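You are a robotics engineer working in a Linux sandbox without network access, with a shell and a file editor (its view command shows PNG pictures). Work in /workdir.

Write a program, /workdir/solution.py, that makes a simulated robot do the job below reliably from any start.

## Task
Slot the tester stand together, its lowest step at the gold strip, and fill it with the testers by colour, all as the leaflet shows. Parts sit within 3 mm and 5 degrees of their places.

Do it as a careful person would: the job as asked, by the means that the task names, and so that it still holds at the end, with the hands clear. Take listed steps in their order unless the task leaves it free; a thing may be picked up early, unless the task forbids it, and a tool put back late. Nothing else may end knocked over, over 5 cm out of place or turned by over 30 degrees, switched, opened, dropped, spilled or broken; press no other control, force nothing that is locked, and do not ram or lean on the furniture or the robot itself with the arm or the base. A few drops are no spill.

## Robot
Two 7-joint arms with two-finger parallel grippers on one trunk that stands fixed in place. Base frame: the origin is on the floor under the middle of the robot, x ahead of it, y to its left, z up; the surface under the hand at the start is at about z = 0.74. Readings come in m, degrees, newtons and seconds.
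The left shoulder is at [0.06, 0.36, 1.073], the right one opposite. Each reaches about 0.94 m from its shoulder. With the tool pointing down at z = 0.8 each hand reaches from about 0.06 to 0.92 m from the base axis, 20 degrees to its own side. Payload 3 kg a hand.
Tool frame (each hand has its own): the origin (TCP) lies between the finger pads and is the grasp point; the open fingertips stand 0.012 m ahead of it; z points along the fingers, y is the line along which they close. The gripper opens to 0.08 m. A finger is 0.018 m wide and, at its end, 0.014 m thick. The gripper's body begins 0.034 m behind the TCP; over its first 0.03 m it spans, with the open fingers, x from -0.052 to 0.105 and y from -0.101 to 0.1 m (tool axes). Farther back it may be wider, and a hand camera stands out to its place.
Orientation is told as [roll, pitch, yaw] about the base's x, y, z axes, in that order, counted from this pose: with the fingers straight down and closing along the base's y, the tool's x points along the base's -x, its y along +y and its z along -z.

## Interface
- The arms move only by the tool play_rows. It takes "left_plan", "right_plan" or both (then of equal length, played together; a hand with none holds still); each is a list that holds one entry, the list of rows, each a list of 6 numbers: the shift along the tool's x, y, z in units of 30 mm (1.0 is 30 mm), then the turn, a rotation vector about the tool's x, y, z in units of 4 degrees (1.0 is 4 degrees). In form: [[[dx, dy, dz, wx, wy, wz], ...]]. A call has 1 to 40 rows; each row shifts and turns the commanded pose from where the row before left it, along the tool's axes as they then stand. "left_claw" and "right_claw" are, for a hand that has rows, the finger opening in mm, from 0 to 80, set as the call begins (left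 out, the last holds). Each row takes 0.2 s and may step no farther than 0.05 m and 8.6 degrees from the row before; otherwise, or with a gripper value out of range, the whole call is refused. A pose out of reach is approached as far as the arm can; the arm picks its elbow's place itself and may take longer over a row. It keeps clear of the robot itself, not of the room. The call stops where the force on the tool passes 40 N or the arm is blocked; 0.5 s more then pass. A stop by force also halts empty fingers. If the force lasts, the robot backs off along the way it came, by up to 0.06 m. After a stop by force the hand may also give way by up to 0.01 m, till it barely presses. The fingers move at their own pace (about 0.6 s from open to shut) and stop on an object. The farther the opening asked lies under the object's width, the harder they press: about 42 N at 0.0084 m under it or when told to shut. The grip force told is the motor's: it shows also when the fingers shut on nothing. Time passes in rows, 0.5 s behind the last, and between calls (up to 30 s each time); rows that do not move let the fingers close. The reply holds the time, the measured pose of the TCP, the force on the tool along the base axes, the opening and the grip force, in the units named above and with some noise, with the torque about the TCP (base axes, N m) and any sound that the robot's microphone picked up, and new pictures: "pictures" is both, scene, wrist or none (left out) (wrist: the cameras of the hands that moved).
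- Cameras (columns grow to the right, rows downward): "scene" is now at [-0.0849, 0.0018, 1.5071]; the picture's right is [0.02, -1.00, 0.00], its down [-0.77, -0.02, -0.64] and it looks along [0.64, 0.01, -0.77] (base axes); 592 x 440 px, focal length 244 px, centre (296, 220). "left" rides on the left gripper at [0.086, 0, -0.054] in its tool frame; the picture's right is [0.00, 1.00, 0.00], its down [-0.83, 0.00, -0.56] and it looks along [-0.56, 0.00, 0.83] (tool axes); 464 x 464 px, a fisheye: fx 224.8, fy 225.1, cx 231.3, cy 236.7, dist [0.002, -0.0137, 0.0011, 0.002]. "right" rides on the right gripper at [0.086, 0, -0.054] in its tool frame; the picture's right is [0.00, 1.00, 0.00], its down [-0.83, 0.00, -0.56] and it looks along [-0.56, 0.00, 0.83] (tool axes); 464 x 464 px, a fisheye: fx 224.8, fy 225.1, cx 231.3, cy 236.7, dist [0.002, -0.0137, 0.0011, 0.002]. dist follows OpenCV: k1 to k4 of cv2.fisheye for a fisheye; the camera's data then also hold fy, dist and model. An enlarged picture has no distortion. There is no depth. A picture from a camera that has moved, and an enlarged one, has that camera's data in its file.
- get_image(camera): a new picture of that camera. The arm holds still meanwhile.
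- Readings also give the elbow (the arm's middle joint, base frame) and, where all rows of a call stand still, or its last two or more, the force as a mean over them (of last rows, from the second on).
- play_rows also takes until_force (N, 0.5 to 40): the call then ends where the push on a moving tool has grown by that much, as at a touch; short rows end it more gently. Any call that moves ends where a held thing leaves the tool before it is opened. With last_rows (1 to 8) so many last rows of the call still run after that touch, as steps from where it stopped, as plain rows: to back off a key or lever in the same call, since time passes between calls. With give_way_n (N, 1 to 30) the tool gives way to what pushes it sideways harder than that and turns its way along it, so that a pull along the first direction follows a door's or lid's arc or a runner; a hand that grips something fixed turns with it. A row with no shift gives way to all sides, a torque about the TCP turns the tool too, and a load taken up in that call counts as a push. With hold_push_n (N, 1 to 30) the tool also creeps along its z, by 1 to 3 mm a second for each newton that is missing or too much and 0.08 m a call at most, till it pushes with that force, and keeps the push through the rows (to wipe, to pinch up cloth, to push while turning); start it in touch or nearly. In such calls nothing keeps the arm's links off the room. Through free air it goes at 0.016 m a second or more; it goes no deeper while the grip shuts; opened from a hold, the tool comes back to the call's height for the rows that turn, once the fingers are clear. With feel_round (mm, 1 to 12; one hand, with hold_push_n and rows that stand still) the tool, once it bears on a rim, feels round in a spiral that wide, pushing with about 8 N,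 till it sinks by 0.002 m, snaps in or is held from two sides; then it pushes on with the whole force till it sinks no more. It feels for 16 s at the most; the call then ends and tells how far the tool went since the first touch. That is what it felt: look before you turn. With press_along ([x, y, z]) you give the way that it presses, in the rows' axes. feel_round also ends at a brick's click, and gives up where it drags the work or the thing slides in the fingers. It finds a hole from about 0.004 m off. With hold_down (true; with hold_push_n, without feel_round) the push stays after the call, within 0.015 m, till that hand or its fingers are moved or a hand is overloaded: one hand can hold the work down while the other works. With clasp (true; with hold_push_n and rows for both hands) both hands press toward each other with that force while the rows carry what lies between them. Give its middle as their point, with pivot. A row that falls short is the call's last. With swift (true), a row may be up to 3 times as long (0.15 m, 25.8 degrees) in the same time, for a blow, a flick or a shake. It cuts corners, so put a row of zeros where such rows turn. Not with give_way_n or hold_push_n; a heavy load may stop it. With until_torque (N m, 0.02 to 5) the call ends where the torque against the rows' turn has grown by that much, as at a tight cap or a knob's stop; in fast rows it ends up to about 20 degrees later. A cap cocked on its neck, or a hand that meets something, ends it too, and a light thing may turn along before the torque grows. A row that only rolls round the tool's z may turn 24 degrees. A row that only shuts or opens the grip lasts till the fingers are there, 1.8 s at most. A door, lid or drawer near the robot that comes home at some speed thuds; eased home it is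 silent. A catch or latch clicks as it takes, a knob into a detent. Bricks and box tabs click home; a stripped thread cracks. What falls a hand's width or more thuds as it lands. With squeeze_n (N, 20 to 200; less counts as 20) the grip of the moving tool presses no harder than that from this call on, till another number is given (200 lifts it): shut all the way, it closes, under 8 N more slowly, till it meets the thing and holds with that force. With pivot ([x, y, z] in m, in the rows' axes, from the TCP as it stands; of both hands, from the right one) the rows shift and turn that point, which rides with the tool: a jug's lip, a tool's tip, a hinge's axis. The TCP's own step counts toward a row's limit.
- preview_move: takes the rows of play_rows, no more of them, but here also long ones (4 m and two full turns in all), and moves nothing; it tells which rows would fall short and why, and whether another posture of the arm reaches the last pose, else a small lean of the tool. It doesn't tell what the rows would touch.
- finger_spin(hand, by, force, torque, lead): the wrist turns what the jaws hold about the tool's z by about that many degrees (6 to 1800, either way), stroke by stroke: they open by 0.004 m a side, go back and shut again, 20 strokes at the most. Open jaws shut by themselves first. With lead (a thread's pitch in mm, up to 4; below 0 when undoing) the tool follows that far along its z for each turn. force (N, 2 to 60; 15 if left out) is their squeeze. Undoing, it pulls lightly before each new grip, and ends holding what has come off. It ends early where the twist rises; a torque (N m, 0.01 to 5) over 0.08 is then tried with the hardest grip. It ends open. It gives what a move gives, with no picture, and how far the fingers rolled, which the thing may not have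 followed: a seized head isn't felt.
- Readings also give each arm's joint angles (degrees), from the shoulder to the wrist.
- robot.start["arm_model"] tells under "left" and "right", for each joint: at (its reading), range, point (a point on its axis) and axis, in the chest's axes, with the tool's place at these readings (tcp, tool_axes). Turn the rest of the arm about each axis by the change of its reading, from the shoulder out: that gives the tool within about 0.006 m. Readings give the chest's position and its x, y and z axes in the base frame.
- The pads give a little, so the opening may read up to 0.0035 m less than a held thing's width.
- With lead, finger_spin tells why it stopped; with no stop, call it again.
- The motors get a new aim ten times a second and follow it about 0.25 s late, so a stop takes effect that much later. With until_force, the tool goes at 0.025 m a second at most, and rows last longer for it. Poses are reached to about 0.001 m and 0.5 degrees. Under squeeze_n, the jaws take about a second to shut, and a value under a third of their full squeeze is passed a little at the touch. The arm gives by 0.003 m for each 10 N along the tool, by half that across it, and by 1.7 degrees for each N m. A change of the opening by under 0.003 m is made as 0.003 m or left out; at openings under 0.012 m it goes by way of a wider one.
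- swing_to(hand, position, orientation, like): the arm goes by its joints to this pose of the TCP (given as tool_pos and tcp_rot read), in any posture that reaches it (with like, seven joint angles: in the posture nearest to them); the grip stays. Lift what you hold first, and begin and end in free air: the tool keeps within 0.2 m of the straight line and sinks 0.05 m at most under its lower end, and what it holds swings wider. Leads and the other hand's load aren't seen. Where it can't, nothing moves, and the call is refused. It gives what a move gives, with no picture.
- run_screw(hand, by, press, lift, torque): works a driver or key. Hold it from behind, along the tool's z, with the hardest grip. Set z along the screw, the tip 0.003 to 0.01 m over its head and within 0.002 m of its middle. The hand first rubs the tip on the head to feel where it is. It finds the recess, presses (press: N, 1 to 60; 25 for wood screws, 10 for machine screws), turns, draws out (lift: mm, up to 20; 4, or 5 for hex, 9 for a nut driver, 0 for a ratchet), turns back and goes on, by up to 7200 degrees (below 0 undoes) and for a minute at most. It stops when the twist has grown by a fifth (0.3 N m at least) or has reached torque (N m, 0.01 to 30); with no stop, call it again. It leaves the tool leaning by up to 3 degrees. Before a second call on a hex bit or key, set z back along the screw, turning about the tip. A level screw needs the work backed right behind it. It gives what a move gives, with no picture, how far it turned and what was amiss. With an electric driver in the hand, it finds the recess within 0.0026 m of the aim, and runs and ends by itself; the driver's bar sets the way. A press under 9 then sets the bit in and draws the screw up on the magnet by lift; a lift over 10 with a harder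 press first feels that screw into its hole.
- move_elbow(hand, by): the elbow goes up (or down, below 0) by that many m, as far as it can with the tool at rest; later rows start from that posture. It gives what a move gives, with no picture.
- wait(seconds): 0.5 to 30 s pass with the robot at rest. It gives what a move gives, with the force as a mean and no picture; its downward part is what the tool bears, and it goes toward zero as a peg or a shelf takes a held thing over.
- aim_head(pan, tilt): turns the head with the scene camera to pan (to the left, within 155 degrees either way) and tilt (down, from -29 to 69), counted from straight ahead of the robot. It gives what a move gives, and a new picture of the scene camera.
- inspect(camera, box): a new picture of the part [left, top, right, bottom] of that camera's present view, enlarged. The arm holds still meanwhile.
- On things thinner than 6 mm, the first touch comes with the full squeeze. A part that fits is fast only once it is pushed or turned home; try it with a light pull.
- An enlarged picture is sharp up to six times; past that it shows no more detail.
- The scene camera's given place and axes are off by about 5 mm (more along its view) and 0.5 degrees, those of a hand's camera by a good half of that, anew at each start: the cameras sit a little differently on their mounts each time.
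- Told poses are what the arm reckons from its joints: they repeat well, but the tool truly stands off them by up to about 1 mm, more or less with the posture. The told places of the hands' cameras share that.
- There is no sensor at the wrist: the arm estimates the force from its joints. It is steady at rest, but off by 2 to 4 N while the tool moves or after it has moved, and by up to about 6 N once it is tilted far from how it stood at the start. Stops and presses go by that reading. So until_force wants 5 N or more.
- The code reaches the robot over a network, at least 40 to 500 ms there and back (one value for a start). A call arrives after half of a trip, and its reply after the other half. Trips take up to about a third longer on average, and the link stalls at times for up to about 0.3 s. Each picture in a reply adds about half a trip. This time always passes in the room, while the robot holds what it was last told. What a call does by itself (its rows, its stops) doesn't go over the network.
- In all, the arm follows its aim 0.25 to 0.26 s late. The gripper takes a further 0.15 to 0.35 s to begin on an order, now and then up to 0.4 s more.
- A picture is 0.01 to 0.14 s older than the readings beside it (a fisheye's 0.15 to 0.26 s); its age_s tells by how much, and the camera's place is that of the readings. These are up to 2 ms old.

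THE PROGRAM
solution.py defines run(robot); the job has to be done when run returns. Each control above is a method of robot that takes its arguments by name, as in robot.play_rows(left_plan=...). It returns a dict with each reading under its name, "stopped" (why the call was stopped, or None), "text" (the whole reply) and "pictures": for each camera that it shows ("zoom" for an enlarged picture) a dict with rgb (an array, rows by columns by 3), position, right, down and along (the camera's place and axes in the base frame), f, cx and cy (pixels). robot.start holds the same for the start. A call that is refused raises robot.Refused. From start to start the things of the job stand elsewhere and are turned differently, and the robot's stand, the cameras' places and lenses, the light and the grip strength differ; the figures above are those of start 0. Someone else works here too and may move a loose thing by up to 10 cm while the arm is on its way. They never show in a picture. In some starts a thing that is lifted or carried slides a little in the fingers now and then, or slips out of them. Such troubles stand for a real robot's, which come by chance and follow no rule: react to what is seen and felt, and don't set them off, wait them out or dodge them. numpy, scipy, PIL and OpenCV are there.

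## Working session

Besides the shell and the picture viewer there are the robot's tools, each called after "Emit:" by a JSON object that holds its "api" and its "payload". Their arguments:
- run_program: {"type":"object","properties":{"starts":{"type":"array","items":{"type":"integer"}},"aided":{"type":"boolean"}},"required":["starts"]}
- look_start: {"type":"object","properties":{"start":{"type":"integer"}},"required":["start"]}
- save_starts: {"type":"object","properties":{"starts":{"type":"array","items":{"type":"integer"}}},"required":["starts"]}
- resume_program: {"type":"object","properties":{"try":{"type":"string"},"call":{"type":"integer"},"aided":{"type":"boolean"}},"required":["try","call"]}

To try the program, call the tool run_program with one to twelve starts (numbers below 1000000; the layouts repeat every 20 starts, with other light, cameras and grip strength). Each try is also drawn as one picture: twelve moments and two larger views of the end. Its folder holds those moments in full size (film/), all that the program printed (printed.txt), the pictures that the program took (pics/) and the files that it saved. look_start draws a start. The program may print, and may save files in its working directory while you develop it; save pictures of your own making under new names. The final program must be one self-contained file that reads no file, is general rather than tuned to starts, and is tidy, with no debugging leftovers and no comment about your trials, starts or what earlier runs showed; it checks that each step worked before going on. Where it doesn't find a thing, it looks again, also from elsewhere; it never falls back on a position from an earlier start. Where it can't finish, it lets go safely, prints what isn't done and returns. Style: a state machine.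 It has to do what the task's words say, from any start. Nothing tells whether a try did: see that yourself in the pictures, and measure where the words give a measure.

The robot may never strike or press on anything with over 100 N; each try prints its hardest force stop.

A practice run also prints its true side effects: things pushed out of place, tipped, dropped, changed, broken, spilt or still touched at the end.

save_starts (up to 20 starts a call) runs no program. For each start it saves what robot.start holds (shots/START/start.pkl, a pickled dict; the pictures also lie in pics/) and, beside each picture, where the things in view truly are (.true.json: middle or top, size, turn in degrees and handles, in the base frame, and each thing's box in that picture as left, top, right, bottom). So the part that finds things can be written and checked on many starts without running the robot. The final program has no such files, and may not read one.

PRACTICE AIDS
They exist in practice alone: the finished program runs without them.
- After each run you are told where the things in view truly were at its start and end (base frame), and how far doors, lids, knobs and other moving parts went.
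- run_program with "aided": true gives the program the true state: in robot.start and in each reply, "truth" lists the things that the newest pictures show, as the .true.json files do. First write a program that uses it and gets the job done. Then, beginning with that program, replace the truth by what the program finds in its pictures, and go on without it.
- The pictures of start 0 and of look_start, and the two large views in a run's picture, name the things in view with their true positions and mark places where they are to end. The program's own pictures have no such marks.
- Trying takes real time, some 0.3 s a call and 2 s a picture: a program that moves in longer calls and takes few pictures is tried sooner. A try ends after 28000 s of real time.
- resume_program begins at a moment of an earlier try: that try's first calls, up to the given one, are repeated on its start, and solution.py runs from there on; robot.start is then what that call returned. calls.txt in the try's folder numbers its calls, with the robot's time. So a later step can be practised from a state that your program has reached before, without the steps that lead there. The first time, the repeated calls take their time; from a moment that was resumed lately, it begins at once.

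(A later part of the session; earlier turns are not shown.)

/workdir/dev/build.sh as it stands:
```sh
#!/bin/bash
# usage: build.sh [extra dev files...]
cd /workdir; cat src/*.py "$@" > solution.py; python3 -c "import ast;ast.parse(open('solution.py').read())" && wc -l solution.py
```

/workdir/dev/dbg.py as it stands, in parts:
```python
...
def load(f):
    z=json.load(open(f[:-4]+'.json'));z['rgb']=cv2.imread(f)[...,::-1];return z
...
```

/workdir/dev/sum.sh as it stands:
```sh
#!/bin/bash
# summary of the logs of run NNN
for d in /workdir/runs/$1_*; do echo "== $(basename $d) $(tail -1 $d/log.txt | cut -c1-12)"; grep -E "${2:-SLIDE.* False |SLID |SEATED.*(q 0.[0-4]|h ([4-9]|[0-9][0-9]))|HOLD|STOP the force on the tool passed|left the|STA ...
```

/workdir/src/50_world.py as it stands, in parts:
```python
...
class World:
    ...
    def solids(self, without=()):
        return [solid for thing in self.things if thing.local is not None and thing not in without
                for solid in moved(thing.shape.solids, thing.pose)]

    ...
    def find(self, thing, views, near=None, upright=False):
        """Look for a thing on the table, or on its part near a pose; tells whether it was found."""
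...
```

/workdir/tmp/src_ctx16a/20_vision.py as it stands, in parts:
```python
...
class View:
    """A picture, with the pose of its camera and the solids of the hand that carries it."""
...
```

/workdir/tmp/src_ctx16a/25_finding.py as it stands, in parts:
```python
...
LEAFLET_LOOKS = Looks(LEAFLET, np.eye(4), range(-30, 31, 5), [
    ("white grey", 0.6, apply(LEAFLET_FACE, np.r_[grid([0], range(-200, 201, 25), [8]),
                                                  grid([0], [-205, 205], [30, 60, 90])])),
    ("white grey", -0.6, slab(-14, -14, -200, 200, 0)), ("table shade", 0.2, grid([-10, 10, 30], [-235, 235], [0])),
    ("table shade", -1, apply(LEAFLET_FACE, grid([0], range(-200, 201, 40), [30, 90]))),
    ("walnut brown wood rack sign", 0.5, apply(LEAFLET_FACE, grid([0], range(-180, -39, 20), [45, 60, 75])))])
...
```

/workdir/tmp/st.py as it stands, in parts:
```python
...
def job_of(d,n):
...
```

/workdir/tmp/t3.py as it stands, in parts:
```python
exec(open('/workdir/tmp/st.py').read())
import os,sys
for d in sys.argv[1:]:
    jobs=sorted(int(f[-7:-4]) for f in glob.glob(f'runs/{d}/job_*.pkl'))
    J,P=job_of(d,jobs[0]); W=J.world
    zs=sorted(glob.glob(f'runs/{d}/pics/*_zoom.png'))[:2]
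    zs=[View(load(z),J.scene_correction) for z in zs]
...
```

```bash
cd /workdir; cat > tmp/t4.py <<'E'
exec(open('/workdir/tmp/st.py').read())
import os,sys
for d in sys.argv[1:]:
    jobs=sorted(int(f[-7:-4]) for f in glob.glob(f'runs/{d}/job_*.pkl'))
    J,P=job_of(d,jobs[0]); W=J.world
    zs=sorted(glob.glob(f'runs/{d}/pics/*_zoom.png'))[:2]
    zs=[View(load(z),J.scene_correction) for z in zs]
    old=W.leaflet.pose
    f=LEAFLET_LOOKS.find(zs,W.solids([W.leaflet]),W.table)
    print(d,old[:2,3].round(),[(round(m,2),p[:2,3].round()) for m,p in f],flush=True)
E
time python3 tmp/t4.py $(cd runs; ls -d 055_*) 2>&1 | tail -90; cat src/30_kinematics.py
```

```text
055_start352 [854. 326.] [(np.float32(1.17), array([854., 326.])), (np.float32(0.52), array([855., 339.])), (np.float32(0.33), array([854., 315.])), (np.float32(0.13), array([1092., -126.]))]
055_start353 [862. 253.] [(np.float32(1.19), array([862., 253.])), (np.float32(0.63), array([863., 266.])), (np.float32(0.28), array([863., 216.])), (np.float32(0.1), array([1092., -486.])), (np.float32(0.1), array([1092., -454.])), (np.float32(0.1), array([1092., -522.]))]
055_start354 [802. 228.] [(np.float32(1.15), array([802., 228.])), (np.float32(0.58), array([802., 239.])), (np.float32(0.19), array([803., 190.]))]
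055_start355 [661. 345.] [(np.float32(1.17), array([661., 345.])), (np.float32(0.67), array([661., 352.])), (np.float32(0.14), array([662., 308.])), (np.float32(0.14), array([ 890., -168.])), (np.float32(0.13), array([ 889., -344.])), (np.float32(0.12), array([ 889., -393.]))]
055_start356 [864. 401.] [(np.float32(1.11), array([864., 401.])), (np.float32(0.5), array([864., 414.])), (np.float32(0.26), array([864., 379.])), (np.float32(0.12), array([1090., -165.])), (np.float32(0.12), array([1090., -198.])), (np.float32(0.11), array([1090., -342.]))]
055_start357 [653. 278.] [(np.float32(1.14), array([653., 278.])), (np.float32(0.21), array([ 889., -299.])), (np.float32(0.18), array([652., 240.])), (np.float32(0.16), array([ 890., -334.]))]
055_start358 [773. 403.] [(np.float32(1.21), array([773., 403.])), (np.float32(0.29), array([772., 379.])), (np.float32(0.14), array([ 992., -316.])), (np.float32(0.12), array([ 992., -388.])), (np.float32(0.11), array([ 992., -348.]))]
055_start359 [745. 369.] [(np.float32(1.06), array([745., 369.])), (np.float32(0.49), array([753., 382.])), (np.float32(0.28), array([742., 331.]))]
055_start360 [744. 337.] [(np.float32(1.2), array([744., 337.])), (np.float32(0.56), array([753., 351.])), (np.float32(0.25), array([745., 384.])), (np.float32(0.11), array([ 990., -434.])), (np.float32(0.11), array([ 990., -390.]))]
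055_start361 [880. 423.] [(np.float32(1.09), array([880., 423.])), (np.float32(0.52), array([880., 437.])), (np.float32(0.52), array([881., 409.])), (np.float32(0.18), array([1094., -102.])), (np.float32(0.14), array([1094., -149.])), (np.float32(0.11), array([1095., -194.]))]
055_start362 [768. 307.] [(np.float32(1.16), array([768., 307.])), (np.float32(0.63), array([769., 315.])), (np.float32(0.32), array([767., 295.])), (np.float32(0.14), array([ 991., -197.])), (np.float32(0.13), array([ 991., -295.])), (np.float32(0.11), array([ 991., -382.]))]
055_start363 [766. 401.] [(np.float32(1.18), array([766., 401.])), (np.float32(0.61), array([774., 411.])), (np.float32(0.21), array([769., 362.])), (np.float32(0.13), array([ 988., -246.])), (np.float32(0.13), array([ 988., -335.])), (np.float32(0.12), array([ 988., -290.]))]

# ---------------------------------------------------------------------------------------------------
# The hand and the arm as geometry
# ---------------------------------------------------------------------------------------------------

DOWN = turn(y=180)  # the tool with its fingers straight down, closing along y, its camera toward -x
PALM = [box(-18, 18, -101, 101, -105, -34), box(-52, -18, -17, 17, -81, -45)]
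CAMERA_AND_WRIST = [box(75, 110, -13, 13, -81, -47), box(18, 85, -13, 13, -102, -72), cylinder(90, -150, -108),
                    cylinder(50, -260, -150)]


def fingers(opening):
    return [box(-9, 9, side * opening / 2, side * (opening / 2 + thickness), *span)
            for side in (-1, 1) for thickness, span in ((14.5, (-12, 12)), (21, (-22, -12)), (26, (-34, -22)))]


@cache
def hand_skin(opening):
    return np.concatenate([solid.skin(7) for solid in fingers(opening)]
                          + [solid.skin(12) for solid in PALM + CAMERA_AND_WRIST])


def tool_pose(position, yaw=0.0, lean=0.0):
    """The tool pointing down, turned by yaw, with the hand leaning toward its camera's side."""
    return shift(*position) @ turn(z=yaw) @ turn(y=-lean) @ DOWN


class Chain:
    """An arm's joints; works on many postures at once."""
    LIMB_RADIUS = 58

    def __init__(self, model, chest):
        self.rest = np.array(model["at"], float)
        self.axes = unit(model["axis"]) @ chest[:3, :3].T
        self.points = apply(chest, np.array(model["point"]) * 1000)
        self.low, self.high = np.array(model["range"], float).T
        axes = Rotation.from_matrix(np.array(model["tool_axes"]).T).as_matrix()
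        self.tool = chest @ frame(np.array(model["tcp"]) * 1000, axes)
        self.shoulder = self.points[0]
        self.upper_arm = cylinder(165, -90, 340).moved(frame(self.shoulder))  # with the room kept free round it

    def forward(self, joints):
        """The tool's poses, and each joint's axis and point."""
        pose = np.tile(np.eye(4), (len(joints), 1, 1))
        axes, points = [], []
        for axis, point, angle in zip(self.axes, self.points, np.radians(joints - self.rest).T):
            axes.append(pose[:, :3, :3] @ axis)
            points.append(pose[:, :3, :3] @ point + pose[:, :3, 3])
            step = np.tile(np.eye(4), (len(joints), 1, 1))
            step[:, :3, :3] = Rotation.from_rotvec(angle[:, None] * axis).as_matrix()
            step[:, :3, 3] = point - step[:, :3, :3] @ point
            pose = pose @ step
        return pose @ self.tool, np.stack(axes, 1), np.stack(points, 1)

    def limbs(self, joints):
        """The middles of balls that fill the forearm, with its bulge at one side of the wrist."""
        _, axes, points = self.forward(joints)
        line = points[:, 3, None] + (points[:, 4] - points[:, 3])[:, None] * np.linspace(0, 1, 7)[:, None]
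        return np.concatenate([line, line[:, -2:] + 72 * np.sign(self.axes[0, 2]) * axes[:, 5, None]], 1)

    def limb_gaps(self, joints, solids):
        return clearance(self.limbs(joints), solids) - self.LIMB_RADIUS

    def first_guess(self, poses):
        """Elbow-up postures that face the poses, with the last joint turned to suit them."""
        offset = poses[:, :3, 3] - 200 * poses[:, :3, 2] - self.shoulder
        joints = np.tile([0.0, 25, 0, 95, 0, 60, 0], (len(poses), 1))
        joints[:, 0] = np.degrees(np.arctan2(offset[:, 1], offset[:, 0])) * np.sign(self.axes[0, 2])
        tools, axes, _ = self.forward(joints)
        across = np.cross(tools[:, :3, 1], poses[:, :3, 1])
        roll = np.degrees(np.arctan2((across * axes[:, 6]).sum(1), (tools[:, :3, 1] * poses[:, :3, 1]).sum(1)))
        middle = (self.low[6] + self.high[6]) / 2
        joints[:, 6] = (roll - middle + 180) % 360 - 180 + middle
        return joints

    def solve(self, poses, guess=None):
        """Postures for the poses, upright or near the guess, and the room to the joints' ends; < 0 if out of reach."""
        poses = np.asarray(poses)
        joints = self.first_guess(poses) if guess is None else np.array(np.broadcast_to(guess, (len(poses), 7)))
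        low = np.maximum(self.low, [-180, -180, -180, 30, -180, -180, -360])
        upright = np.array([0, 0, 0.25, 0, 0.05, 0, 0]) * (guess is None)
        for step in range(30):
            tools, axes, points = self.forward(joints)
            twist = Rotation.from_matrix(poses[:, :3, :3] @ tools[:, :3, :3].transpose(0, 2, 1)).as_rotvec()
            error = np.c_[(poses[:, :3, 3] - tools[:, :3, 3]) / 300, twist]
            jacobian = np.concatenate([np.cross(axes, tools[:, None, :3, 3] - points) / 300, axes], 2)
            solver = jacobian @ np.linalg.inv(jacobian.transpose(0, 2, 1) @ jacobian + 0.002 * np.eye(6))
            crowding = np.maximum(low + 25 - joints, 0) - np.maximum(joints + 25 - self.high, 0)
            wish = np.radians(0.8 * crowding - upright * joints)[..., None] * (step < 24)
            change = wish + solver @ (error[..., None] - jacobian.transpose(0, 2, 1) @ wish)
            joints += np.clip(np.degrees(change[..., 0]), -20, 20)
        room = np.minimum(joints - low, self.high - joints).min(1)
        return joints, np.where(np.abs(error).max(1) < 0.003, room, -99.0)
real	0m11.040s
user	0m21.191s
sys	0m0.247s
```

```bash
cd /workdir; awk 'length>120' src/*.py; dev/build.sh dev/log.py; cp -r src tmp/src_ctx16b
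```

```text
2269 solution.py
```

Emit:
{"api": "run_program", "payload": {"starts": [364,365,366,367,368,369,370,371,372,373,374,375]}}

```text
start 364: the program ran to its end; ended at 899 s after 463 calls; force stops 0; side effects: none; picture: runs/056_start364/film.png
truly, at the start (base frame, m): stand plinth middle [0.592, -0.071, 0.753], turned -86.0 degrees; stepped cheek middle [0.632, -0.265, 0.82], turned -1.0 degrees; stepped cheek middle [0.631, -0.315, 0.82], turned -1.0 degrees; cross brace middle [0.629, -0.365, 0.766], turned -1.0 degrees; header sign middle [0.628, -0.415, 0.801], turned -1.0 degrees; tester pot middle [0.422, -0.031, 0.76], turned 132.0 degrees; tester pot middle [0.355, 0.161, 0.76], turned -76.0 degrees; tester pot middle [0.347, -0.376, 0.76], turned 179.0 degrees; pot shelf middle [0.604, 0.214, 0.746], turned 0.0 degrees; tester dropper middle [0.401, 0.284, 0.784], turned -179.0 degrees; tester dropper middle [0.407, -0.422, 0.784], turned -167.0 degrees; tester dropper middle [0.33, -0.268, 0.784], turned 80.0 degrees; tester dropper middle [0.373, 0.098, 0.784], turned -157.0 degrees; bottle shelf middle [0.567, 0.128, 0.746], turned -2.0 degrees; tester spray middle [0.424, -0.296, 0.784], turned 43.0 degrees; tester spray middle [0.353, -0.158, 0.784], turned 22.0 degrees
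truly, at the end (base frame, m): stand plinth middle [0.592, -0.071, 0.753], turned -86.0 degrees; stepped cheek middle [0.59, 0.037, 0.826], turned 4.0 degrees; stepped cheek middle [0.605, -0.179, 0.826], turned 4.0 degrees; cross brace middle [0.603, -0.071, 0.797], turned -86.0 degrees; header sign middle [0.684, -0.065, 0.92], turned -86.0 degrees; tester pot middle [0.521, -0.014, 0.81], turned 158.0 degrees; tester pot middle [0.525, -0.077, 0.81], turned 150.0 degrees; tester pot middle [0.53, -0.141, 0.81], turned 46.0 degrees; pot shelf middle [0.525, -0.077, 0.792], turned -86.0 degrees; tester dropper middle [0.577, 0.003, 0.866], turned -8.0 degrees; tester dropper middle [0.58, -0.047, 0.866], turned 48.0 degrees; tester dropper middle [0.584, -0.097, 0.866], turned -95.0 degrees; tester dropper middle [0.587, -0.148, 0.866], turned -156.0 degrees; bottle shelf middle [0.582, -0.072, 0.824], turned -86.0 degrees; tester spray middle [0.635, 0.006, 0.898], turned -117.0 degrees; tester spray middle [0.639, -0.043, 0.898], turned 101.0 degrees
The stand is built and filled.

start 365: the program ran to its end; ended at 789 s after 411 calls; force stops 0; side effects: none; picture: runs/056_start365/film.png
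truly, at the start (base frame, m): stand plinth middle [0.597, 0.009, 0.753], turned -97.0 degrees; stepped cheek middle [0.617, -0.207, 0.82], turned 3.0 degrees; stepped cheek middle [0.619, -0.257, 0.82], turned 3.0 degrees; cross brace middle [0.621, -0.307, 0.766], turned 3.0 degrees; header sign middle [0.624, -0.357, 0.801], turned 3.0 degrees; tester pot middle [0.418, -0.169, 0.76], turned 30.0 degrees; tester pot middle [0.471, 0.387, 0.76], turned -69.0 degrees; tester pot middle [0.43, -0.333, 0.76], turned 40.0 degrees; pot shelf middle [0.58, 0.306, 0.746], turned -1.0 degrees; tester dropper middle [0.375, 0.309, 0.784], turned 77.0 degrees; tester dropper middle [0.374, -0.233, 0.784], turned 12.0 degrees; tester dropper middle [0.379, 0.141, 0.784], turned 161.0 degrees; tester dropper middle [0.405, -0.053, 0.784], turned -148.0 degrees; bottle shelf middle [0.586, 0.216, 0.746], turned -6.0 degrees; tester spray middle [0.329, 0.001, 0.784], turned -26.0 degrees; tester spray middle [0.328, -0.108, 0.784], turned 114.0 degrees
truly, at the end (base frame, m): stand plinth middle [0.597, 0.009, 0.753], turned -97.0 degrees; stepped cheek middle [0.614, 0.116, 0.826], turned -6.0 degrees; stepped cheek middle [0.59, -0.099, 0.826], turned -6.0 degrees; cross brace middle [0.607, 0.008, 0.797], turned 84.0 degrees; header sign middle [0.689, -0.001, 0.92], turned 83.0 degrees; tester pot middle [0.538, 0.081, 0.81], turned -141.0 degrees; tester pot middle [0.53, 0.017, 0.81], turned 56.0 degrees; tester pot middle [0.522, -0.047, 0.81], turned -119.0 degrees; pot shelf middle [0.53, 0.017, 0.792], turned 83.0 degrees; tester dropper middle [0.595, 0.086, 0.866], turned -80.0 degrees; tester dropper middle [0.589, 0.036, 0.866], turned -175.0 degrees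; tester dropper middle [0.584, -0.013, 0.866], turned 151.0 degrees; tester dropper middle [0.579, -0.063, 0.866], turned -67.0 degrees; bottle shelf middle [0.587, 0.011, 0.824], turned 84.0 degrees; tester spray middle [0.654, 0.079, 0.898], turned 147.0 degrees; tester spray middle [0.649, 0.029, 0.898], turned -160.0 degrees
The stand is built and filled.

start 366: the program ran to its end; ended at 825 s after 419 calls; force stops 0; side effects: none; picture: runs/056_start366/film.png
truly, at the start (base frame, m): stand plinth middle [0.676, -0.07, 0.753], turned -176.0 degrees; stepped cheek middle [0.596, -0.249, 0.82], turned 5.0 degrees; stepped cheek middle [0.601, -0.299, 0.82], turned 5.0 degrees; cross brace middle [0.605, -0.349, 0.766], turned 5.0 degrees; header sign middle [0.609, -0.399, 0.801], turned 5.0 degrees; tester pot middle [0.314, -0.109, 0.76], turned -36.0 degrees; tester pot middle [0.423, 0.025, 0.76], turned -53.0 degrees; tester pot middle [0.343, -0.305, 0.76], turned 130.0 degrees; pot shelf middle [0.504, 0.468, 0.746], turned 178.0 degrees; tester dropper middle [0.353, 0.165, 0.784], turned 56.0 degrees; tester dropper middle [0.549, -0.478, 0.784], turned -56.0 degrees; tester dropper middle [0.367, 0.335, 0.784], turned 57.0 degrees; tester dropper middle [0.385, -0.162, 0.784], turned 161.0 degrees; bottle shelf middle [0.532, 0.187, 0.746], turned 13.0 degrees; tester spray middle [0.566, 0.097, 0.784], turned 72.0 degrees; tester spray middle [0.391, -0.048, 0.784], turned -102.0 degrees
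truly, at the end (base frame, m): stand plinth middle [0.657, -0.057, 0.753], turned -176.0 degrees; stepped cheek middle [0.765, -0.055, 0.826], turned -86.0 degrees; stepped cheek middle [0.55, -0.07, 0.826], turned -86.0 degrees; cross brace middle [0.658, -0.067, 0.797], turned -176.0 degrees; header sign middle [0.664, -0.149, 0.92], turned 4.0 degrees; tester pot middle [0.717, 0.014, 0.81], turned -17.0 degrees; tester pot middle [0.652, 0.01, 0.81], turned -52.0 degrees; tester pot middle [0.589, 0.005, 0.81], turned 131.0 degrees; pot shelf middle [0.653, 0.01, 0.792], turned -176.0 degrees; tester dropper middle [0.731, -0.041, 0.866], turned 165.0 degrees; tester dropper middle [0.681, -0.044, 0.866], turned 155.0 degrees; tester dropper middle [0.632, -0.048, 0.866], turned 137.0 degrees; tester dropper middle [0.581, -0.053, 0.866], turned 177.0 degrees; bottle shelf middle [0.657, -0.047, 0.824], turned 4.0 degrees; tester spray middle [0.736, -0.1, 0.898], turned 62.0 degrees; tester spray middle [0.686, -0.104, 0.898], turned -98.0 degrees
The stand is built and filled.

start 367: the program ran to its end; ended at 997 s after 481 calls; force stops 0; side effects: none; picture: runs/056_start367/film.png
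truly, at the start (base frame, m): stand plinth middle [0.738, 0.064, 0.753], turned -105.0 degrees; stepped cheek middle [0.807, -0.163, 0.82], turned -4.0 degrees; stepped cheek middle [0.803, -0.213, 0.82], turned -4.0 degrees; cross brace middle [0.8, -0.262, 0.766], turned -4.0 degrees; header sign middle [0.796, -0.312, 0.801], turned -4.0 degrees; tester pot middle [0.512, -0.166, 0.76], turned -174.0 degrees; tester pot middle [0.62, 0.466, 0.76], turned 97.0 degrees; tester pot middle [0.597, -0.199, 0.76], turned 18.0 degrees; pot shelf middle [0.695, 0.359, 0.746], turned 3.0 degrees; tester dropper middle [0.515, 0.023, 0.784], turned 33.0 degrees; tester dropper middle [0.479, -0.316, 0.784], turned -100.0 degrees; tester dropper middle [0.5, 0.399, 0.784], turned -58.0 degrees; tester dropper middle [0.499, -0.058, 0.784], turned 74.0 degrees; bottle shelf middle [0.719, 0.279, 0.746], turned -2.0 degrees; tester spray middle [0.481, 0.275, 0.784], turned 23.0 degrees; tester spray middle [0.496, 0.189, 0.784], turned 140.0 degrees
truly, at the end (base frame, m): stand plinth middle [0.678, 0.043, 0.753], turned -104.0 degrees; stepped cheek middle [0.709, 0.147, 0.826], turned -14.0 degrees; stepped cheek middle [0.657, -0.063, 0.826], turned -14.0 degrees; cross brace middle [0.688, 0.041, 0.797], turned 76.0 degrees; header sign middle [0.767, 0.021, 0.92], turned 76.0 degrees; tester pot middle [0.628, 0.121, 0.81], turned 100.0 degrees; tester pot middle [0.613, 0.058, 0.81], turned 170.0 degrees; tester pot middle [0.597, -0.003, 0.81], turned -104.0 degrees; pot shelf middle [0.612, 0.059, 0.792], turned 76.0 degrees; tester dropper middle [0.686, 0.118, 0.866], turned 94.0 degrees; tester dropper middle [0.674, 0.069, 0.866], turned 139.0 degrees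; tester dropper middle [0.663, 0.02, 0.866], turned 46.0 degrees; tester dropper middle [0.65, -0.028, 0.866], turned 73.0 degrees; bottle shelf middle [0.725, 0.031, 0.856], turned 76.0 degrees; tester spray middle [0.742, 0.104, 0.898], turned 129.0 degrees; tester spray middle [0.731, 0.055, 0.898], turned -129.0 degrees
The stand is built and filled.

start 368: the program ran to its end; ended at 804 s after 443 calls; force stops 0; side effects: none; picture: runs/056_start368/film.png
truly, at the start (base frame, m): stand plinth middle [0.613, -0.032, 0.753], turned -84.0 degrees; stepped cheek middle [0.596, -0.229, 0.82], turned -1.0 degrees; stepped cheek middle [0.595, -0.279, 0.82], turned -1.0 degrees; cross brace middle [0.594, -0.329, 0.766], turned -1.0 degrees; header sign middle [0.593, -0.379, 0.801], turned -1.0 degrees; tester pot middle [0.419, -0.149, 0.76], turned 37.0 degrees; tester pot middle [0.405, 0.095, 0.76], turned -83.0 degrees; tester pot middle [0.348, -0.245, 0.76], turned 59.0 degrees; pot shelf middle [0.551, 0.276, 0.746], turned 0.0 degrees; tester dropper middle [0.401, 0.212, 0.784], turned 150.0 degrees; tester dropper middle [0.765, -0.443, 0.784], turned 167.0 degrees; tester dropper middle [0.367, 0.348, 0.784], turned 18.0 degrees; tester dropper middle [0.36, -0.02, 0.784], turned 141.0 degrees; bottle shelf middle [0.586, 0.175, 0.746], turned -3.0 degrees; tester spray middle [0.333, 0.112, 0.784], turned -16.0 degrees; tester spray middle [0.464, -0.501, 0.784], turned -48.0 degrees
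truly, at the end (base frame, m): stand plinth middle [0.613, -0.032, 0.753], turned -84.0 degrees; stepped cheek middle [0.608, 0.076, 0.826], turned 6.0 degrees; stepped cheek middle [0.629, -0.139, 0.826], turned 6.0 degrees; cross brace middle [0.623, -0.031, 0.797], turned 96.0 degrees; header sign middle [0.705, -0.023, 0.92], turned 96.0 degrees; tester pot middle [0.54, 0.026, 0.81], turned -107.0 degrees; tester pot middle [0.546, -0.037, 0.81], turned -81.0 degrees; tester pot middle [0.553, -0.102, 0.81], turned -148.0 degrees; pot shelf middle [0.546, -0.038, 0.792], turned -84.0 degrees; tester dropper middle [0.595, 0.042, 0.866], turned -24.0 degrees; tester dropper middle [0.6, -0.008, 0.866], turned 109.0 degrees; tester dropper middle [0.605, -0.058, 0.866], turned -171.0 degrees; tester dropper middle [0.61, -0.107, 0.866], turned 23.0 degrees; bottle shelf middle [0.661, -0.027, 0.856], turned 96.0 degrees; tester spray middle [0.654, 0.047, 0.898], turned -85.0 degrees; tester spray middle [0.659, -0.002, 0.898], turned -133.0 degrees
The stand is built and filled.

start 369: the program ran to its end; ended at 870 s after 440 calls; force stops 0; side effects: none; picture: runs/056_start369/film.png
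truly, at the start (base frame, m): stand plinth middle [0.808, 0.091, 0.753], turned -180.0 degrees; stepped cheek middle [0.716, -0.075, 0.82], turned 4.0 degrees; stepped cheek middle [0.72, -0.125, 0.82], turned 4.0 degrees; cross brace middle [0.724, -0.175, 0.766], turned 4.0 degrees; header sign middle [0.728, -0.225, 0.801], turned 4.0 degrees; tester pot middle [0.516, 0.09, 0.76], turned -132.0 degrees; tester pot middle [0.487, 0.007, 0.76], turned 178.0 degrees; tester pot middle [0.444, -0.285, 0.76], turned -24.0 degrees; pot shelf middle [0.695, 0.414, 0.746], turned -179.0 degrees; tester dropper middle [0.483, 0.214, 0.784], turned -97.0 degrees; tester dropper middle [0.499, -0.166, 0.784], turned -85.0 degrees; tester dropper middle [0.603, 0.026, 0.784], turned 42.0 degrees; tester dropper middle [0.429, -0.185, 0.784], turned -3.0 degrees; bottle shelf middle [0.697, 0.323, 0.746], turned 2.0 degrees; tester spray middle [0.425, 0.384, 0.784], turned -59.0 degrees; tester spray middle [0.438, -0.101, 0.784], turned 62.0 degrees
truly, at the end (base frame, m): stand plinth middle [0.732, 0.122, 0.753], turned 179.0 degrees; stepped cheek middle [0.84, 0.115, 0.826], turned -91.0 degrees; stepped cheek middle [0.624, 0.12, 0.826], turned -91.0 degrees; cross brace middle [0.732, 0.112, 0.797], turned -1.0 degrees; header sign middle [0.73, 0.03, 0.92], turned -1.0 degrees; tester pot middle [0.798, 0.189, 0.81], turned 137.0 degrees; tester pot middle [0.734, 0.189, 0.81], turned -175.0 degrees; tester pot middle [0.67, 0.191, 0.81], turned -29.0 degrees; pot shelf middle [0.734, 0.19, 0.792], turned 179.0 degrees; tester dropper middle [0.808, 0.131, 0.866], turned 7.0 degrees; tester dropper middle [0.758, 0.131, 0.866], turned -73.0 degrees; tester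 dropper middle [0.708, 0.132, 0.866], turned -35.0 degrees; tester dropper middle [0.657, 0.134, 0.866], turned -7.0 degrees; bottle shelf middle [0.731, 0.074, 0.856], turned -1.0 degrees; tester spray middle [0.806, 0.072, 0.898], turned -18.0 degrees; tester spray middle [0.756, 0.073, 0.898], turned 45.0 degrees
The stand is built and filled.

start 370: the program ran to its end; ended at 768 s after 431 calls; force stops 0; side effects: none; picture: runs/056_start370/film.png
truly, at the start (base frame, m): stand plinth middle [0.689, -0.013, 0.753], turned 91.0 degrees; stepped cheek middle [0.58, -0.213, 0.82], turned 12.0 degrees; stepped cheek middle [0.59, -0.262, 0.82], turned 12.0 degrees; cross brace middle [0.6, -0.311, 0.766], turned 12.0 degrees; header sign middle [0.61, -0.36, 0.801], turned 12.0 degrees; tester pot middle [0.444, 0.029, 0.76], turned -44.0 degrees; tester pot middle [0.327, 0.27, 0.76], turned 157.0 degrees; tester pot middle [0.371, -0.28, 0.76], turned 45.0 degrees; pot shelf middle [0.574, 0.282, 0.746], turned -3.0 degrees; tester dropper middle [0.374, 0.118, 0.784], turned -102.0 degrees; tester dropper middle [0.401, -0.143, 0.784], turned -132.0 degrees; tester dropper middle [0.412, 0.317, 0.784], turned 114.0 degrees; tester dropper middle [0.375, 0.025, 0.784], turned -34.0 degrees; bottle shelf middle [0.568, 0.186, 0.746], turned -7.0 degrees; tester spray middle [0.419, 0.408, 0.784], turned -136.0 degrees; tester spray middle [0.329, -0.039, 0.784], turned -11.0 degrees
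truly, at the end (base frame, m): stand plinth middle [0.612, -0.012, 0.753], turned 92.0 degrees; stepped cheek middle [0.611, -0.12, 0.826], turned -178.0 degrees; stepped cheek middle [0.603, 0.096, 0.826], turned -178.0 degrees; cross brace middle [0.602, -0.012, 0.797], turned 92.0 degrees; header sign middle [0.52, -0.016, 0.92], turned -88.0 degrees; tester pot middle [0.682, -0.074, 0.81], turned 123.0 degrees; tester pot middle [0.679, -0.009, 0.81], turned 171.0 degrees; tester pot middle [0.677, 0.054, 0.81], turned 44.0 degrees; pot shelf middle [0.679, -0.01, 0.792], turned -88.0 degrees; tester dropper middle [0.625, -0.086, 0.866], turned 20.0 degrees; tester dropper middle [0.623, -0.037, 0.866], turned 122.0 degrees; tester dropper middle [0.621, 0.012, 0.866], turned 117.0 degrees; tester dropper middle [0.619, 0.064, 0.866], turned 24.0 degrees; bottle shelf middle [0.564, -0.014, 0.856], turned -88.0 degrees; tester spray middle [0.566, -0.089, 0.898], turned -164.0 degrees; tester spray middle [0.564, -0.039, 0.898], turned -24.0 degrees
The stand is built and filled.

start 371: the program ran to its end; ended at 716 s after 395 calls; force stops 0; side effects: none; picture: runs/056_start371/film.png
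truly, at the start (base frame, m): stand plinth middle [0.571, 0.074, 0.753], turned -91.0 degrees; stepped cheek middle [0.568, -0.104, 0.82], turned -1.0 degrees; stepped cheek middle [0.567, -0.154, 0.82], turned -1.0 degrees; cross brace middle [0.567, -0.204, 0.766], turned -1.0 degrees; header sign middle [0.566, -0.254, 0.801], turned -1.0 degrees; tester pot middle [0.348, -0.343, 0.76], turned -50.0 degrees; tester pot middle [0.388, 0.333, 0.76], turned -71.0 degrees; tester pot middle [0.541, -0.355, 0.76], turned -126.0 degrees; pot shelf middle [0.599, 0.345, 0.746], turned -2.0 degrees; tester dropper middle [0.404, 0.399, 0.784], turned -51.0 degrees; tester dropper middle [0.727, -0.377, 0.784], turned -26.0 degrees; tester dropper middle [0.384, 0.082, 0.784], turned 112.0 degrees; tester dropper middle [0.339, -0.157, 0.784], turned 93.0 degrees; bottle shelf middle [0.567, 0.259, 0.746], turned 1.0 degrees; tester spray middle [0.343, 0.451, 0.784], turned -124.0 degrees; tester spray middle [0.377, -0.274, 0.784], turned -12.0 degrees
truly, at the end (base frame, m): stand plinth middle [0.571, 0.074, 0.753], turned -91.0 degrees; stepped cheek middle [0.579, 0.182, 0.826], turned -1.0 degrees; stepped cheek middle [0.573, -0.034, 0.826], turned -1.0 degrees; cross brace middle [0.581, 0.073, 0.797], turned -92.0 degrees; header sign middle [0.663, 0.072, 0.92], turned -91.0 degrees; tester pot middle [0.506, 0.139, 0.81], turned 144.0 degrees; tester pot middle [0.504, 0.075, 0.81], turned 105.0 degrees; tester pot middle [0.502, 0.011, 0.81], turned 169.0 degrees; pot shelf middle [0.504, 0.075, 0.792], turned 89.0 degrees; tester dropper middle [0.563, 0.148, 0.866], turned 97.0 degrees; tester dropper middle [0.561, 0.098, 0.866], turned -91.0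 degrees; tester dropper middle [0.561, 0.048, 0.866], turned 108.0 degrees; tester dropper middle [0.559, -0.002, 0.866], turned 178.0 degrees; bottle shelf middle [0.619, 0.072, 0.856], turned 88.0 degrees; tester spray middle [0.621, 0.147, 0.898], turned 10.0 degrees; tester spray middle [0.62, 0.097, 0.898], turned -179.0 degrees
The stand is built and filled.

start 372: the program ran to its end; ended at 756 s after 406 calls; force stops 0; side effects: none; picture: runs/056_start372/film.png
truly, at the start (base frame, m): stand plinth middle [0.711, -0.055, 0.753], turned -94.0 degrees; stepped cheek middle [0.73, -0.243, 0.82], turned -2.0 degrees; stepped cheek middle [0.728, -0.293, 0.82], turned -2.0 degrees; cross brace middle [0.726, -0.343, 0.766], turned -2.0 degrees; header sign middle [0.724, -0.393, 0.801], turned -2.0 degrees; tester pot middle [0.524, -0.293, 0.76], turned 112.0 degrees; tester pot middle [0.514, 0.035, 0.76], turned 54.0 degrees; tester pot middle [0.684, -0.507, 0.76], turned -111.0 degrees; pot shelf middle [0.685, 0.255, 0.746], turned 0.0 degrees; tester dropper middle [0.5, 0.396, 0.784], turned -51.0 degrees; tester dropper middle [0.437, -0.289, 0.784], turned 110.0 degrees; tester dropper middle [0.463, 0.254, 0.784], turned -34.0 degrees; tester dropper middle [0.514, -0.08, 0.784], turned 135.0 degrees; bottle shelf middle [0.642, 0.162, 0.746], turned -10.0 degrees; tester spray middle [0.47, 0.142, 0.784], turned 156.0 degrees; tester spray middle [0.433, -0.36, 0.784], turned 166.0 degrees
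truly, at the end (base frame, m): stand plinth middle [0.711, -0.055, 0.753], turned -94.0 degrees; stepped cheek middle [0.723, 0.053, 0.826], turned -3.0 degrees; stepped cheek middle [0.71, -0.163, 0.826], turned -3.0 degrees; cross brace middle [0.722, -0.056, 0.797], turned 86.0 degrees; header sign middle [0.804, -0.06, 0.92], turned 87.0 degrees; tester pot middle [0.649, 0.014, 0.81], turned 19.0 degrees; tester pot middle [0.644, -0.05, 0.81], turned 63.0 degrees; tester pot middle [0.641, -0.114, 0.81], turned -117.0 degrees; pot shelf middle [0.644, -0.051, 0.792], turned 86.0 degrees; tester dropper middle [0.706, 0.02, 0.866], turned 36.0 degrees; tester dropper middle [0.703, -0.029, 0.866], turned -46.0 degrees; tester dropper middle [0.701, -0.08, 0.866], turned 109.0 degrees; tester dropper middle [0.697, -0.13, 0.866], turned 69.0 degrees; bottle shelf middle [0.76, -0.058, 0.856], turned 87.0 degrees; tester spray middle [0.765, 0.017, 0.898], turned -102.0 degrees; tester spray middle [0.762, -0.033, 0.898], turned -3.0 degrees
The stand is built and filled.

start 373: the program ran to its end; ended at 869 s after 422 calls; force stops 0; side effects: none; picture: runs/056_start373/film.png
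truly, at the start (base frame, m): stand plinth middle [0.71, -0.075, 0.753], turned -81.0 degrees; stepped cheek middle [0.722, -0.32, 0.82], turned -6.0 degrees; stepped cheek middle [0.717, -0.37, 0.82], turned -6.0 degrees; cross brace middle [0.711, -0.419, 0.766], turned -6.0 degrees; header sign middle [0.706, -0.469, 0.801], turned -6.0 degrees; tester pot middle [0.512, -0.014, 0.76], turned 21.0 degrees; tester pot middle [0.497, 0.091, 0.76], turned 13.0 degrees; tester pot middle [0.5, -0.361, 0.76], turned 24.0 degrees; pot shelf middle [0.663, 0.244, 0.746], turned 15.0 degrees; tester dropper middle [0.505, 0.246, 0.784], turned -178.0 degrees; tester dropper middle [0.5, -0.433, 0.784], turned -113.0 degrees; tester dropper middle [0.493, 0.176, 0.784], turned 131.0 degrees; tester dropper middle [0.441, 0.119, 0.784], turned -85.0 degrees; bottle shelf middle [0.691, 0.127, 0.746], turned -3.0 degrees; tester spray middle [0.462, -0.263, 0.784], turned 93.0 degrees; tester spray middle [0.478, -0.142, 0.784], turned 78.0 degrees
truly, at the end (base frame, m): stand plinth middle [0.697, -0.074, 0.753], turned -80.0 degrees; stepped cheek middle [0.684, 0.034, 0.826], turned 10.0 degrees; stepped cheek middle [0.72, -0.179, 0.826], turned 10.0 degrees; cross brace middle [0.708, -0.072, 0.797], turned 100.0 degrees; header sign middle [0.788, -0.058, 0.92], turned 100.0 degrees; tester pot middle [0.62, -0.022, 0.81], turned 16.0 degrees; tester pot middle [0.631, -0.085, 0.81], turned 20.0 degrees; tester pot middle [0.642, -0.149, 0.81], turned -60.0 degrees; pot shelf middle [0.631, -0.085, 0.792], turned 100.0 degrees; tester dropper middle [0.675, -0.001, 0.866], turned -63.0 degrees; tester dropper middle [0.684, -0.051, 0.866], turned 179.0 degrees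; tester dropper middle [0.693, -0.1, 0.866], turned -103.0 degrees; tester dropper middle [0.701, -0.15, 0.866], turned -138.0 degrees; bottle shelf middle [0.745, -0.066, 0.856], turned -80.0 degrees; tester spray middle [0.733, 0.008, 0.898], turned -32.0 degrees; tester spray middle [0.741, -0.042, 0.898], turned -16.0 degrees
The stand is built and filled.

start 374: the program ran to its end; ended at 1064 s after 578 calls; force stops 0; side effects: none; picture: runs/056_start374/film.png
truly, at the start (base frame, m): stand plinth middle [0.649, -0.038, 0.753], turned -92.0 degrees; stepped cheek middle [0.65, -0.238, 0.82], turned 6.0 degrees; stepped cheek middle [0.655, -0.288, 0.82], turned 6.0 degrees; cross brace middle [0.66, -0.338, 0.766], turned 6.0 degrees; header sign middle [0.665, -0.388, 0.801], turned 6.0 degrees; tester pot middle [0.461, -0.042, 0.76], turned -29.0 degrees; tester pot middle [0.484, 0.047, 0.76], turned -168.0 degrees; tester pot middle [0.411, -0.292, 0.76], turned -173.0 degrees; pot shelf middle [0.611, 0.235, 0.746], turned 10.0 degrees; tester dropper middle [0.433, 0.419, 0.784], turned -33.0 degrees; tester dropper middle [0.44, -0.413, 0.784], turned 98.0 degrees; tester dropper middle [0.447, 0.126, 0.784], turned -22.0 degrees; tester dropper middle [0.398, -0.003, 0.784], turned -102.0 degrees; bottle shelf middle [0.652, 0.144, 0.746], turned 0.0 degrees; tester spray middle [0.632, 0.437, 0.784], turned 58.0 degrees; tester spray middle [0.437, -0.208, 0.784], turned -48.0 degrees
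truly, at the end (base frame, m): stand plinth middle [0.649, -0.038, 0.753], turned -92.0 degrees; stepped cheek middle [0.658, 0.07, 0.826], turned -2.0 degrees; stepped cheek middle [0.651, -0.146, 0.826], turned -2.0 degrees; cross brace middle [0.659, -0.039, 0.797], turned 88.0 degrees; header sign middle [0.741, -0.041, 0.92], turned 88.0 degrees; tester pot middle [0.584, 0.029, 0.81], turned -32.0 degrees; tester pot middle [0.582, -0.035, 0.81], turned -159.0 degrees; tester pot middle [0.58, -0.1, 0.81], turned 18.0 degrees; pot shelf middle [0.582, -0.036, 0.792], turned -92.0 degrees; tester dropper middle [0.641, 0.037, 0.866], turned 115.0 degrees; tester dropper middle [0.639, -0.013, 0.866], turned -53.0 degrees; tester dropper middle [0.638, -0.063, 0.866], turned -12.0 degrees; tester dropper middle [0.637, -0.114, 0.866], turned 163.0 degrees; bottle shelf middle [0.697, -0.04, 0.856], turned 88.0 degrees; tester spray middle [0.7, 0.034, 0.898], turned 130.0 degrees; tester spray middle [0.699, -0.015, 0.898], turned 160.0 degrees
The stand is built and filled.

start 375: the program ran to its end; ended at 772 s after 411 calls; force stops 0; side effects: none; picture: runs/056_start375/film.png
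truly, at the start (base frame, m): stand plinth middle [0.504, -0.08, 0.753], turned 2.0 degrees; stepped cheek middle [0.505, -0.282, 0.82], turned -17.0 degrees; stepped cheek middle [0.49, -0.329, 0.82], turned -17.0 degrees; cross brace middle [0.476, -0.377, 0.766], turned -17.0 degrees; header sign middle [0.461, -0.425, 0.801], turned -17.0 degrees; tester pot middle [0.253, -0.436, 0.76], turned -91.0 degrees; tester pot middle [0.346, 0.42, 0.76], turned -59.0 degrees; tester pot middle [0.309, -0.031, 0.76], turned -87.0 degrees; pot shelf middle [0.468, 0.262, 0.746], turned 0.0 degrees; tester dropper middle [0.242, 0.158, 0.784], turned -177.0 degrees; tester dropper middle [0.234, -0.135, 0.784], turned 7.0 degrees; tester dropper middle [0.315, 0.054, 0.784], turned 140.0 degrees; tester dropper middle [0.481, 0.084, 0.784], turned -7.0 degrees; bottle shelf middle [0.485, 0.17, 0.746], turned 0.0 degrees; tester spray middle [0.311, -0.147, 0.784], turned 138.0 degrees; tester spray middle [0.242, -0.274, 0.784], turned -106.0 degrees
truly, at the end (base frame, m): stand plinth middle [0.504, -0.08, 0.753], turned 2.0 degrees; stepped cheek middle [0.396, -0.079, 0.826], turned 92.0 degrees; stepped cheek middle [0.612, -0.071, 0.826], turned 92.0 degrees; cross brace middle [0.504, -0.07, 0.797], turned 2.0 degrees; header sign middle [0.501, 0.012, 0.92], turned -178.0 degrees; tester pot middle [0.444, -0.151, 0.81], turned -119.0 degrees; tester pot middle [0.508, -0.149, 0.81], turned -165.0 degrees; tester pot middle [0.572, -0.146, 0.81], turned 40.0 degrees; pot shelf middle [0.507, -0.148, 0.792], turned 2.0 degrees; tester dropper middle [0.43, -0.094, 0.866], turned -175.0 degrees; tester dropper middle [0.48, -0.092, 0.866], turned -111.0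 degrees; tester dropper middle [0.531, -0.09, 0.866], turned -130.0 degrees; tester dropper middle [0.581, -0.088, 0.866], turned -143.0 degrees; bottle shelf middle [0.503, -0.032, 0.856], turned 2.0 degrees; tester spray middle [0.428, -0.035, 0.898], turned 50.0 degrees; tester spray middle [0.478, -0.034, 0.898], turned 163.0 degrees
The stand is built and filled.
```

```bash
cd /workdir; dev/sum.sh 056 | cut -c1-150 | head -120; ls runs/056_start364 | grep -v -E "^(ov|st|job)_"
```

```text
== 056_start364 898.4 #463 S
115.3 #58    SLID right cheek [ 7.1  0.  23.3  0.  -0.1  0. ]
146.8 #79     play_ r 5  [ 571.1 -412.9 1050.7] [  0.1 -19.9  -1.2] F [ 0.   0.3 -0.9] gap 0.0 STOP the held thing left the tool 
146.8 #79 STATE recover
148.5 #80 STATE failed cross brace
148.5 #80 STATE search
162.0 #89    SEATED header sign q 0.15 h 1.8
162.0 #89    DROPPED header sign True [ 588.7 -415.5  754.7   -4.8    3.8   -1.2]
198.7 #100    SLID header sign [-0.7  0.   3.2  0.  -0.2  0. ]
647.5 #334    find orange dropper False   near
647.5 #334 STATE failed orange dropper
647.5 #334 STATE search
664.1 #343    find orange dropper False   near
664.1 #343 STATE failed orange dropper
664.1 #343 STATE search
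688.7 #358    REFUSED swing_to it found no way there; nothing moved
750.8 #391     play_ r 3  [422.6 -31.3 795.8] [  0.  -20.1   0.1] F [ 1.2  1.6 -1.3] gap 29.1 STOP the held thing left the tool 
750.8 #391 STATE recover
752.5 #392 STATE failed white pot
752.5 #392 STATE search
767.2 #401    DROPPED white pot True [421.9 -31.6 740.    0.   -0.    0. ]
== 056_start365 788.9 #411 S
353.7 #196    SLID header sign [-0.2  0.  -3.1  0.   0.4  0. ]
425.3 #235    SLID purple spray [ 6.5  0.  15.8  0.  -0.1  0. ]
== 056_start366 823.8 #419 S
 49.1 #20 STATE draw_plinth
409.1 #206    SLID header sign [-1.   0.  -3.3  0.   0.4  0. ]
== 056_start367 996.1 #481 S
 52.5 #21 STATE set_aside black spray
 94.9 #34 STATE draw_plinth
275.4 #133     play_ r 4  [ 749.9 -259.1  957. ] [ 0.2  0.  -3.9] F [1.1 0.5 0.9] gap 0.0 STOP the held thing left the tool 
275.4 #133 STATE recover
277.2 #134 STATE failed cross brace
277.2 #134 STATE search
292.6 #143    SEATED cross brace q 0.16 h 0.8
292.6 #143    DROPPED cross brace True [ 781.7 -261.6  753.8    0.1    3.3   -3.9]
325.7 #154    SLID cross brace [-1.8  0.  17.3  0.   0.2  0. ]
475.3 #229    SLID top shelf [-0.4  0.   3.1  0.   0.7  0. ]
518.8 #254    SLID header sign [-0.4  0.  -3.5  0.   0.6  0. ]
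927.3 #446     play_ r 4  [ 597.2 -199.5  974.3] [ -0.1 -20.   74.8] F [-0.7  1.2  0. ] gap 0.0 STOP the held thing left the tool 
927.3 #446 STATE recover
929.1 #447 STATE failed green pot
929.1 #447 STATE search
946.1 #456    DROPPED green pot True [ 614.3 -205.2  740.    -0.    -0.     0. ]
== 056_start368 803.8 #443 S
234.5 #134    SLIDE pot shelf r False end-home [ 0.   0.5 11.3] miss 11.7 fails 0
237.0 #136 STATE failed pot shelf
249.0 #145    SLIDE pot shelf r False end-home [ 0.2  0.6 10.9] miss 12.0 fails 1
251.5 #147 STATE failed pot shelf
263.1 #156    SLIDE pot shelf r False end-home [ 0.3  0.8 11.7] miss 11.5 fails 2
266.0 #158 STATE failed pot shelf
269.0 #161    SLID pot shelf [-1.5  0.  -1.1  0.   1.5 -0. ]
== 056_start369 869.7 #440 S
 49.8 #20 STATE set_aside orange dropper
 72.8 #22    find yellow pot False   near
 92.8 #33 STATE set_aside teal spray
122.7 #47 STATE set_aside brown dropper
153.5 #61 STATE draw_plinth
710.5 #360    SLID orange dropper [ 2.4  0.   2.2  0.  -0.4  0. ]
== 056_start370 767.6 #431 S
 45.0 #21 STATE draw_plinth
265.0 #147    SLID header sign [ 1.4  0.  -3.3  0.   0.1  0. ]
339.6 #186    SLID middle shelf [-0.5  0.   3.   0.   0.2  0. ]
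603.4 #339    find yellow pot False   near
644.5 #363    SLID blue dropper [1.1 0.  3.7 0.  0.2 0. ]
== 056_start371 715.8 #395 S
153.2 #83    REFUSED swing_to it found no way there; nothing moved
429.9 #241 STATE failed black spray
571.3 #316    find white pot False   near
== 056_start372 756.0 #406 S
== 056_start373 868.4 #422 S
 50.6 #21 STATE draw_plinth
851.5 #411    SLID green pot [1.2 0.  3.3 0.  0.5 0. ]
== 056_start374 1064.0 #578 
 63.2 #23 STATE failed left cheek
152.3 #87    SLID header sign [-4.7  0.   3.4  0.  -0.6  0. ]
190.6 #107    SLID cross brace [-5.9  0.  11.2  0.  -0.1  0. ]
195.6 #110    SEATED left cheek q 0.44 h 0.6
204.6 #117    SLID cross brace [-1.3  0.  -2.1  0.  -0.4  0. ]
209.4 #121    SLID cross brace [ 0.   0.  -3.3  0.   0.3  0. ]
209.4 #121    SLIDE cross brace r False end-home [-0.   0.4  8.1] miss 11.8 fails 0
213.3 #123 STATE failed cross brace
236.8 #142    SLID cross brace [ 6.8  0.   0.   0.  -0.2  0. ]
236.8 #142    SLIDE cross brace r False end-home [0.1 0.2 9.8] miss 10.9 fails 1
240.9 #144 STATE failed cross brace
245.7 #149    SLID cross brace [-5.9  0.   1.4  0.  -0.3  0. ]
259.7 #159    SLID cross brace [-0.6  0.  -1.5  0.   0.1  0. ]
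264.5 #163    SLID cross brace [-0.1  0.  -0.2  0.   0.3  0. ]
264.5 #163    SLIDE cross brace r False end-home [0.3 0.4 9.6] miss 10.6 fails 2
268.2 #165 STATE failed cross brace
273.4 #170    SLID cross brace [0.6 0.  2.2 0.  0.1 0. ]
292.1 #184    SLIDE cross brace r False end-home [ 1.4 -0.3  9.6] miss 10.4 fails 3
295.9 #186 STATE failed cross brace
300.8 #191    SLID cross brace [ 0.  0.  0.  0. -0.  0.]
305.8 #194    SEATED left cheek q 0.46 h 0.4
319.5 #205    SLID cross brace [ 6.2  0.  -2.6  0.  -0.1  0. ]
319.5 #205    SLIDE cross brace r False end-home [0.8 1.8 9.6] miss 10.9 fails 4
323.4 #207 STATE failed cross brace
333.2 #215    SEATED left cheek q 0.49 h 0.4
== 056_start375 771.3 #411 S
308.2 #168    SLID header sign [ 8.2  0.  13.   0.   4.3  0. ]
595.8 #321 STATE set_aside white pot
706.5 #378     play_ r 5  [309.8 -31.1 806.3] [ -0.1 -19.9  30. ] F [ 0.8 -0.6 -0.3] gap 0.0 STOP the held thing left the tool 
706.5 #378 STATE recover
708.2 #379 STATE failed green pot
708.2 #379 STATE search
724.7 #388    DROPPED green pot True [307.8 -32.9 740.    0.   -0.    0. ]
calls.txt
film
film.png
log.txt
pics
printed.txt
solution.py
```

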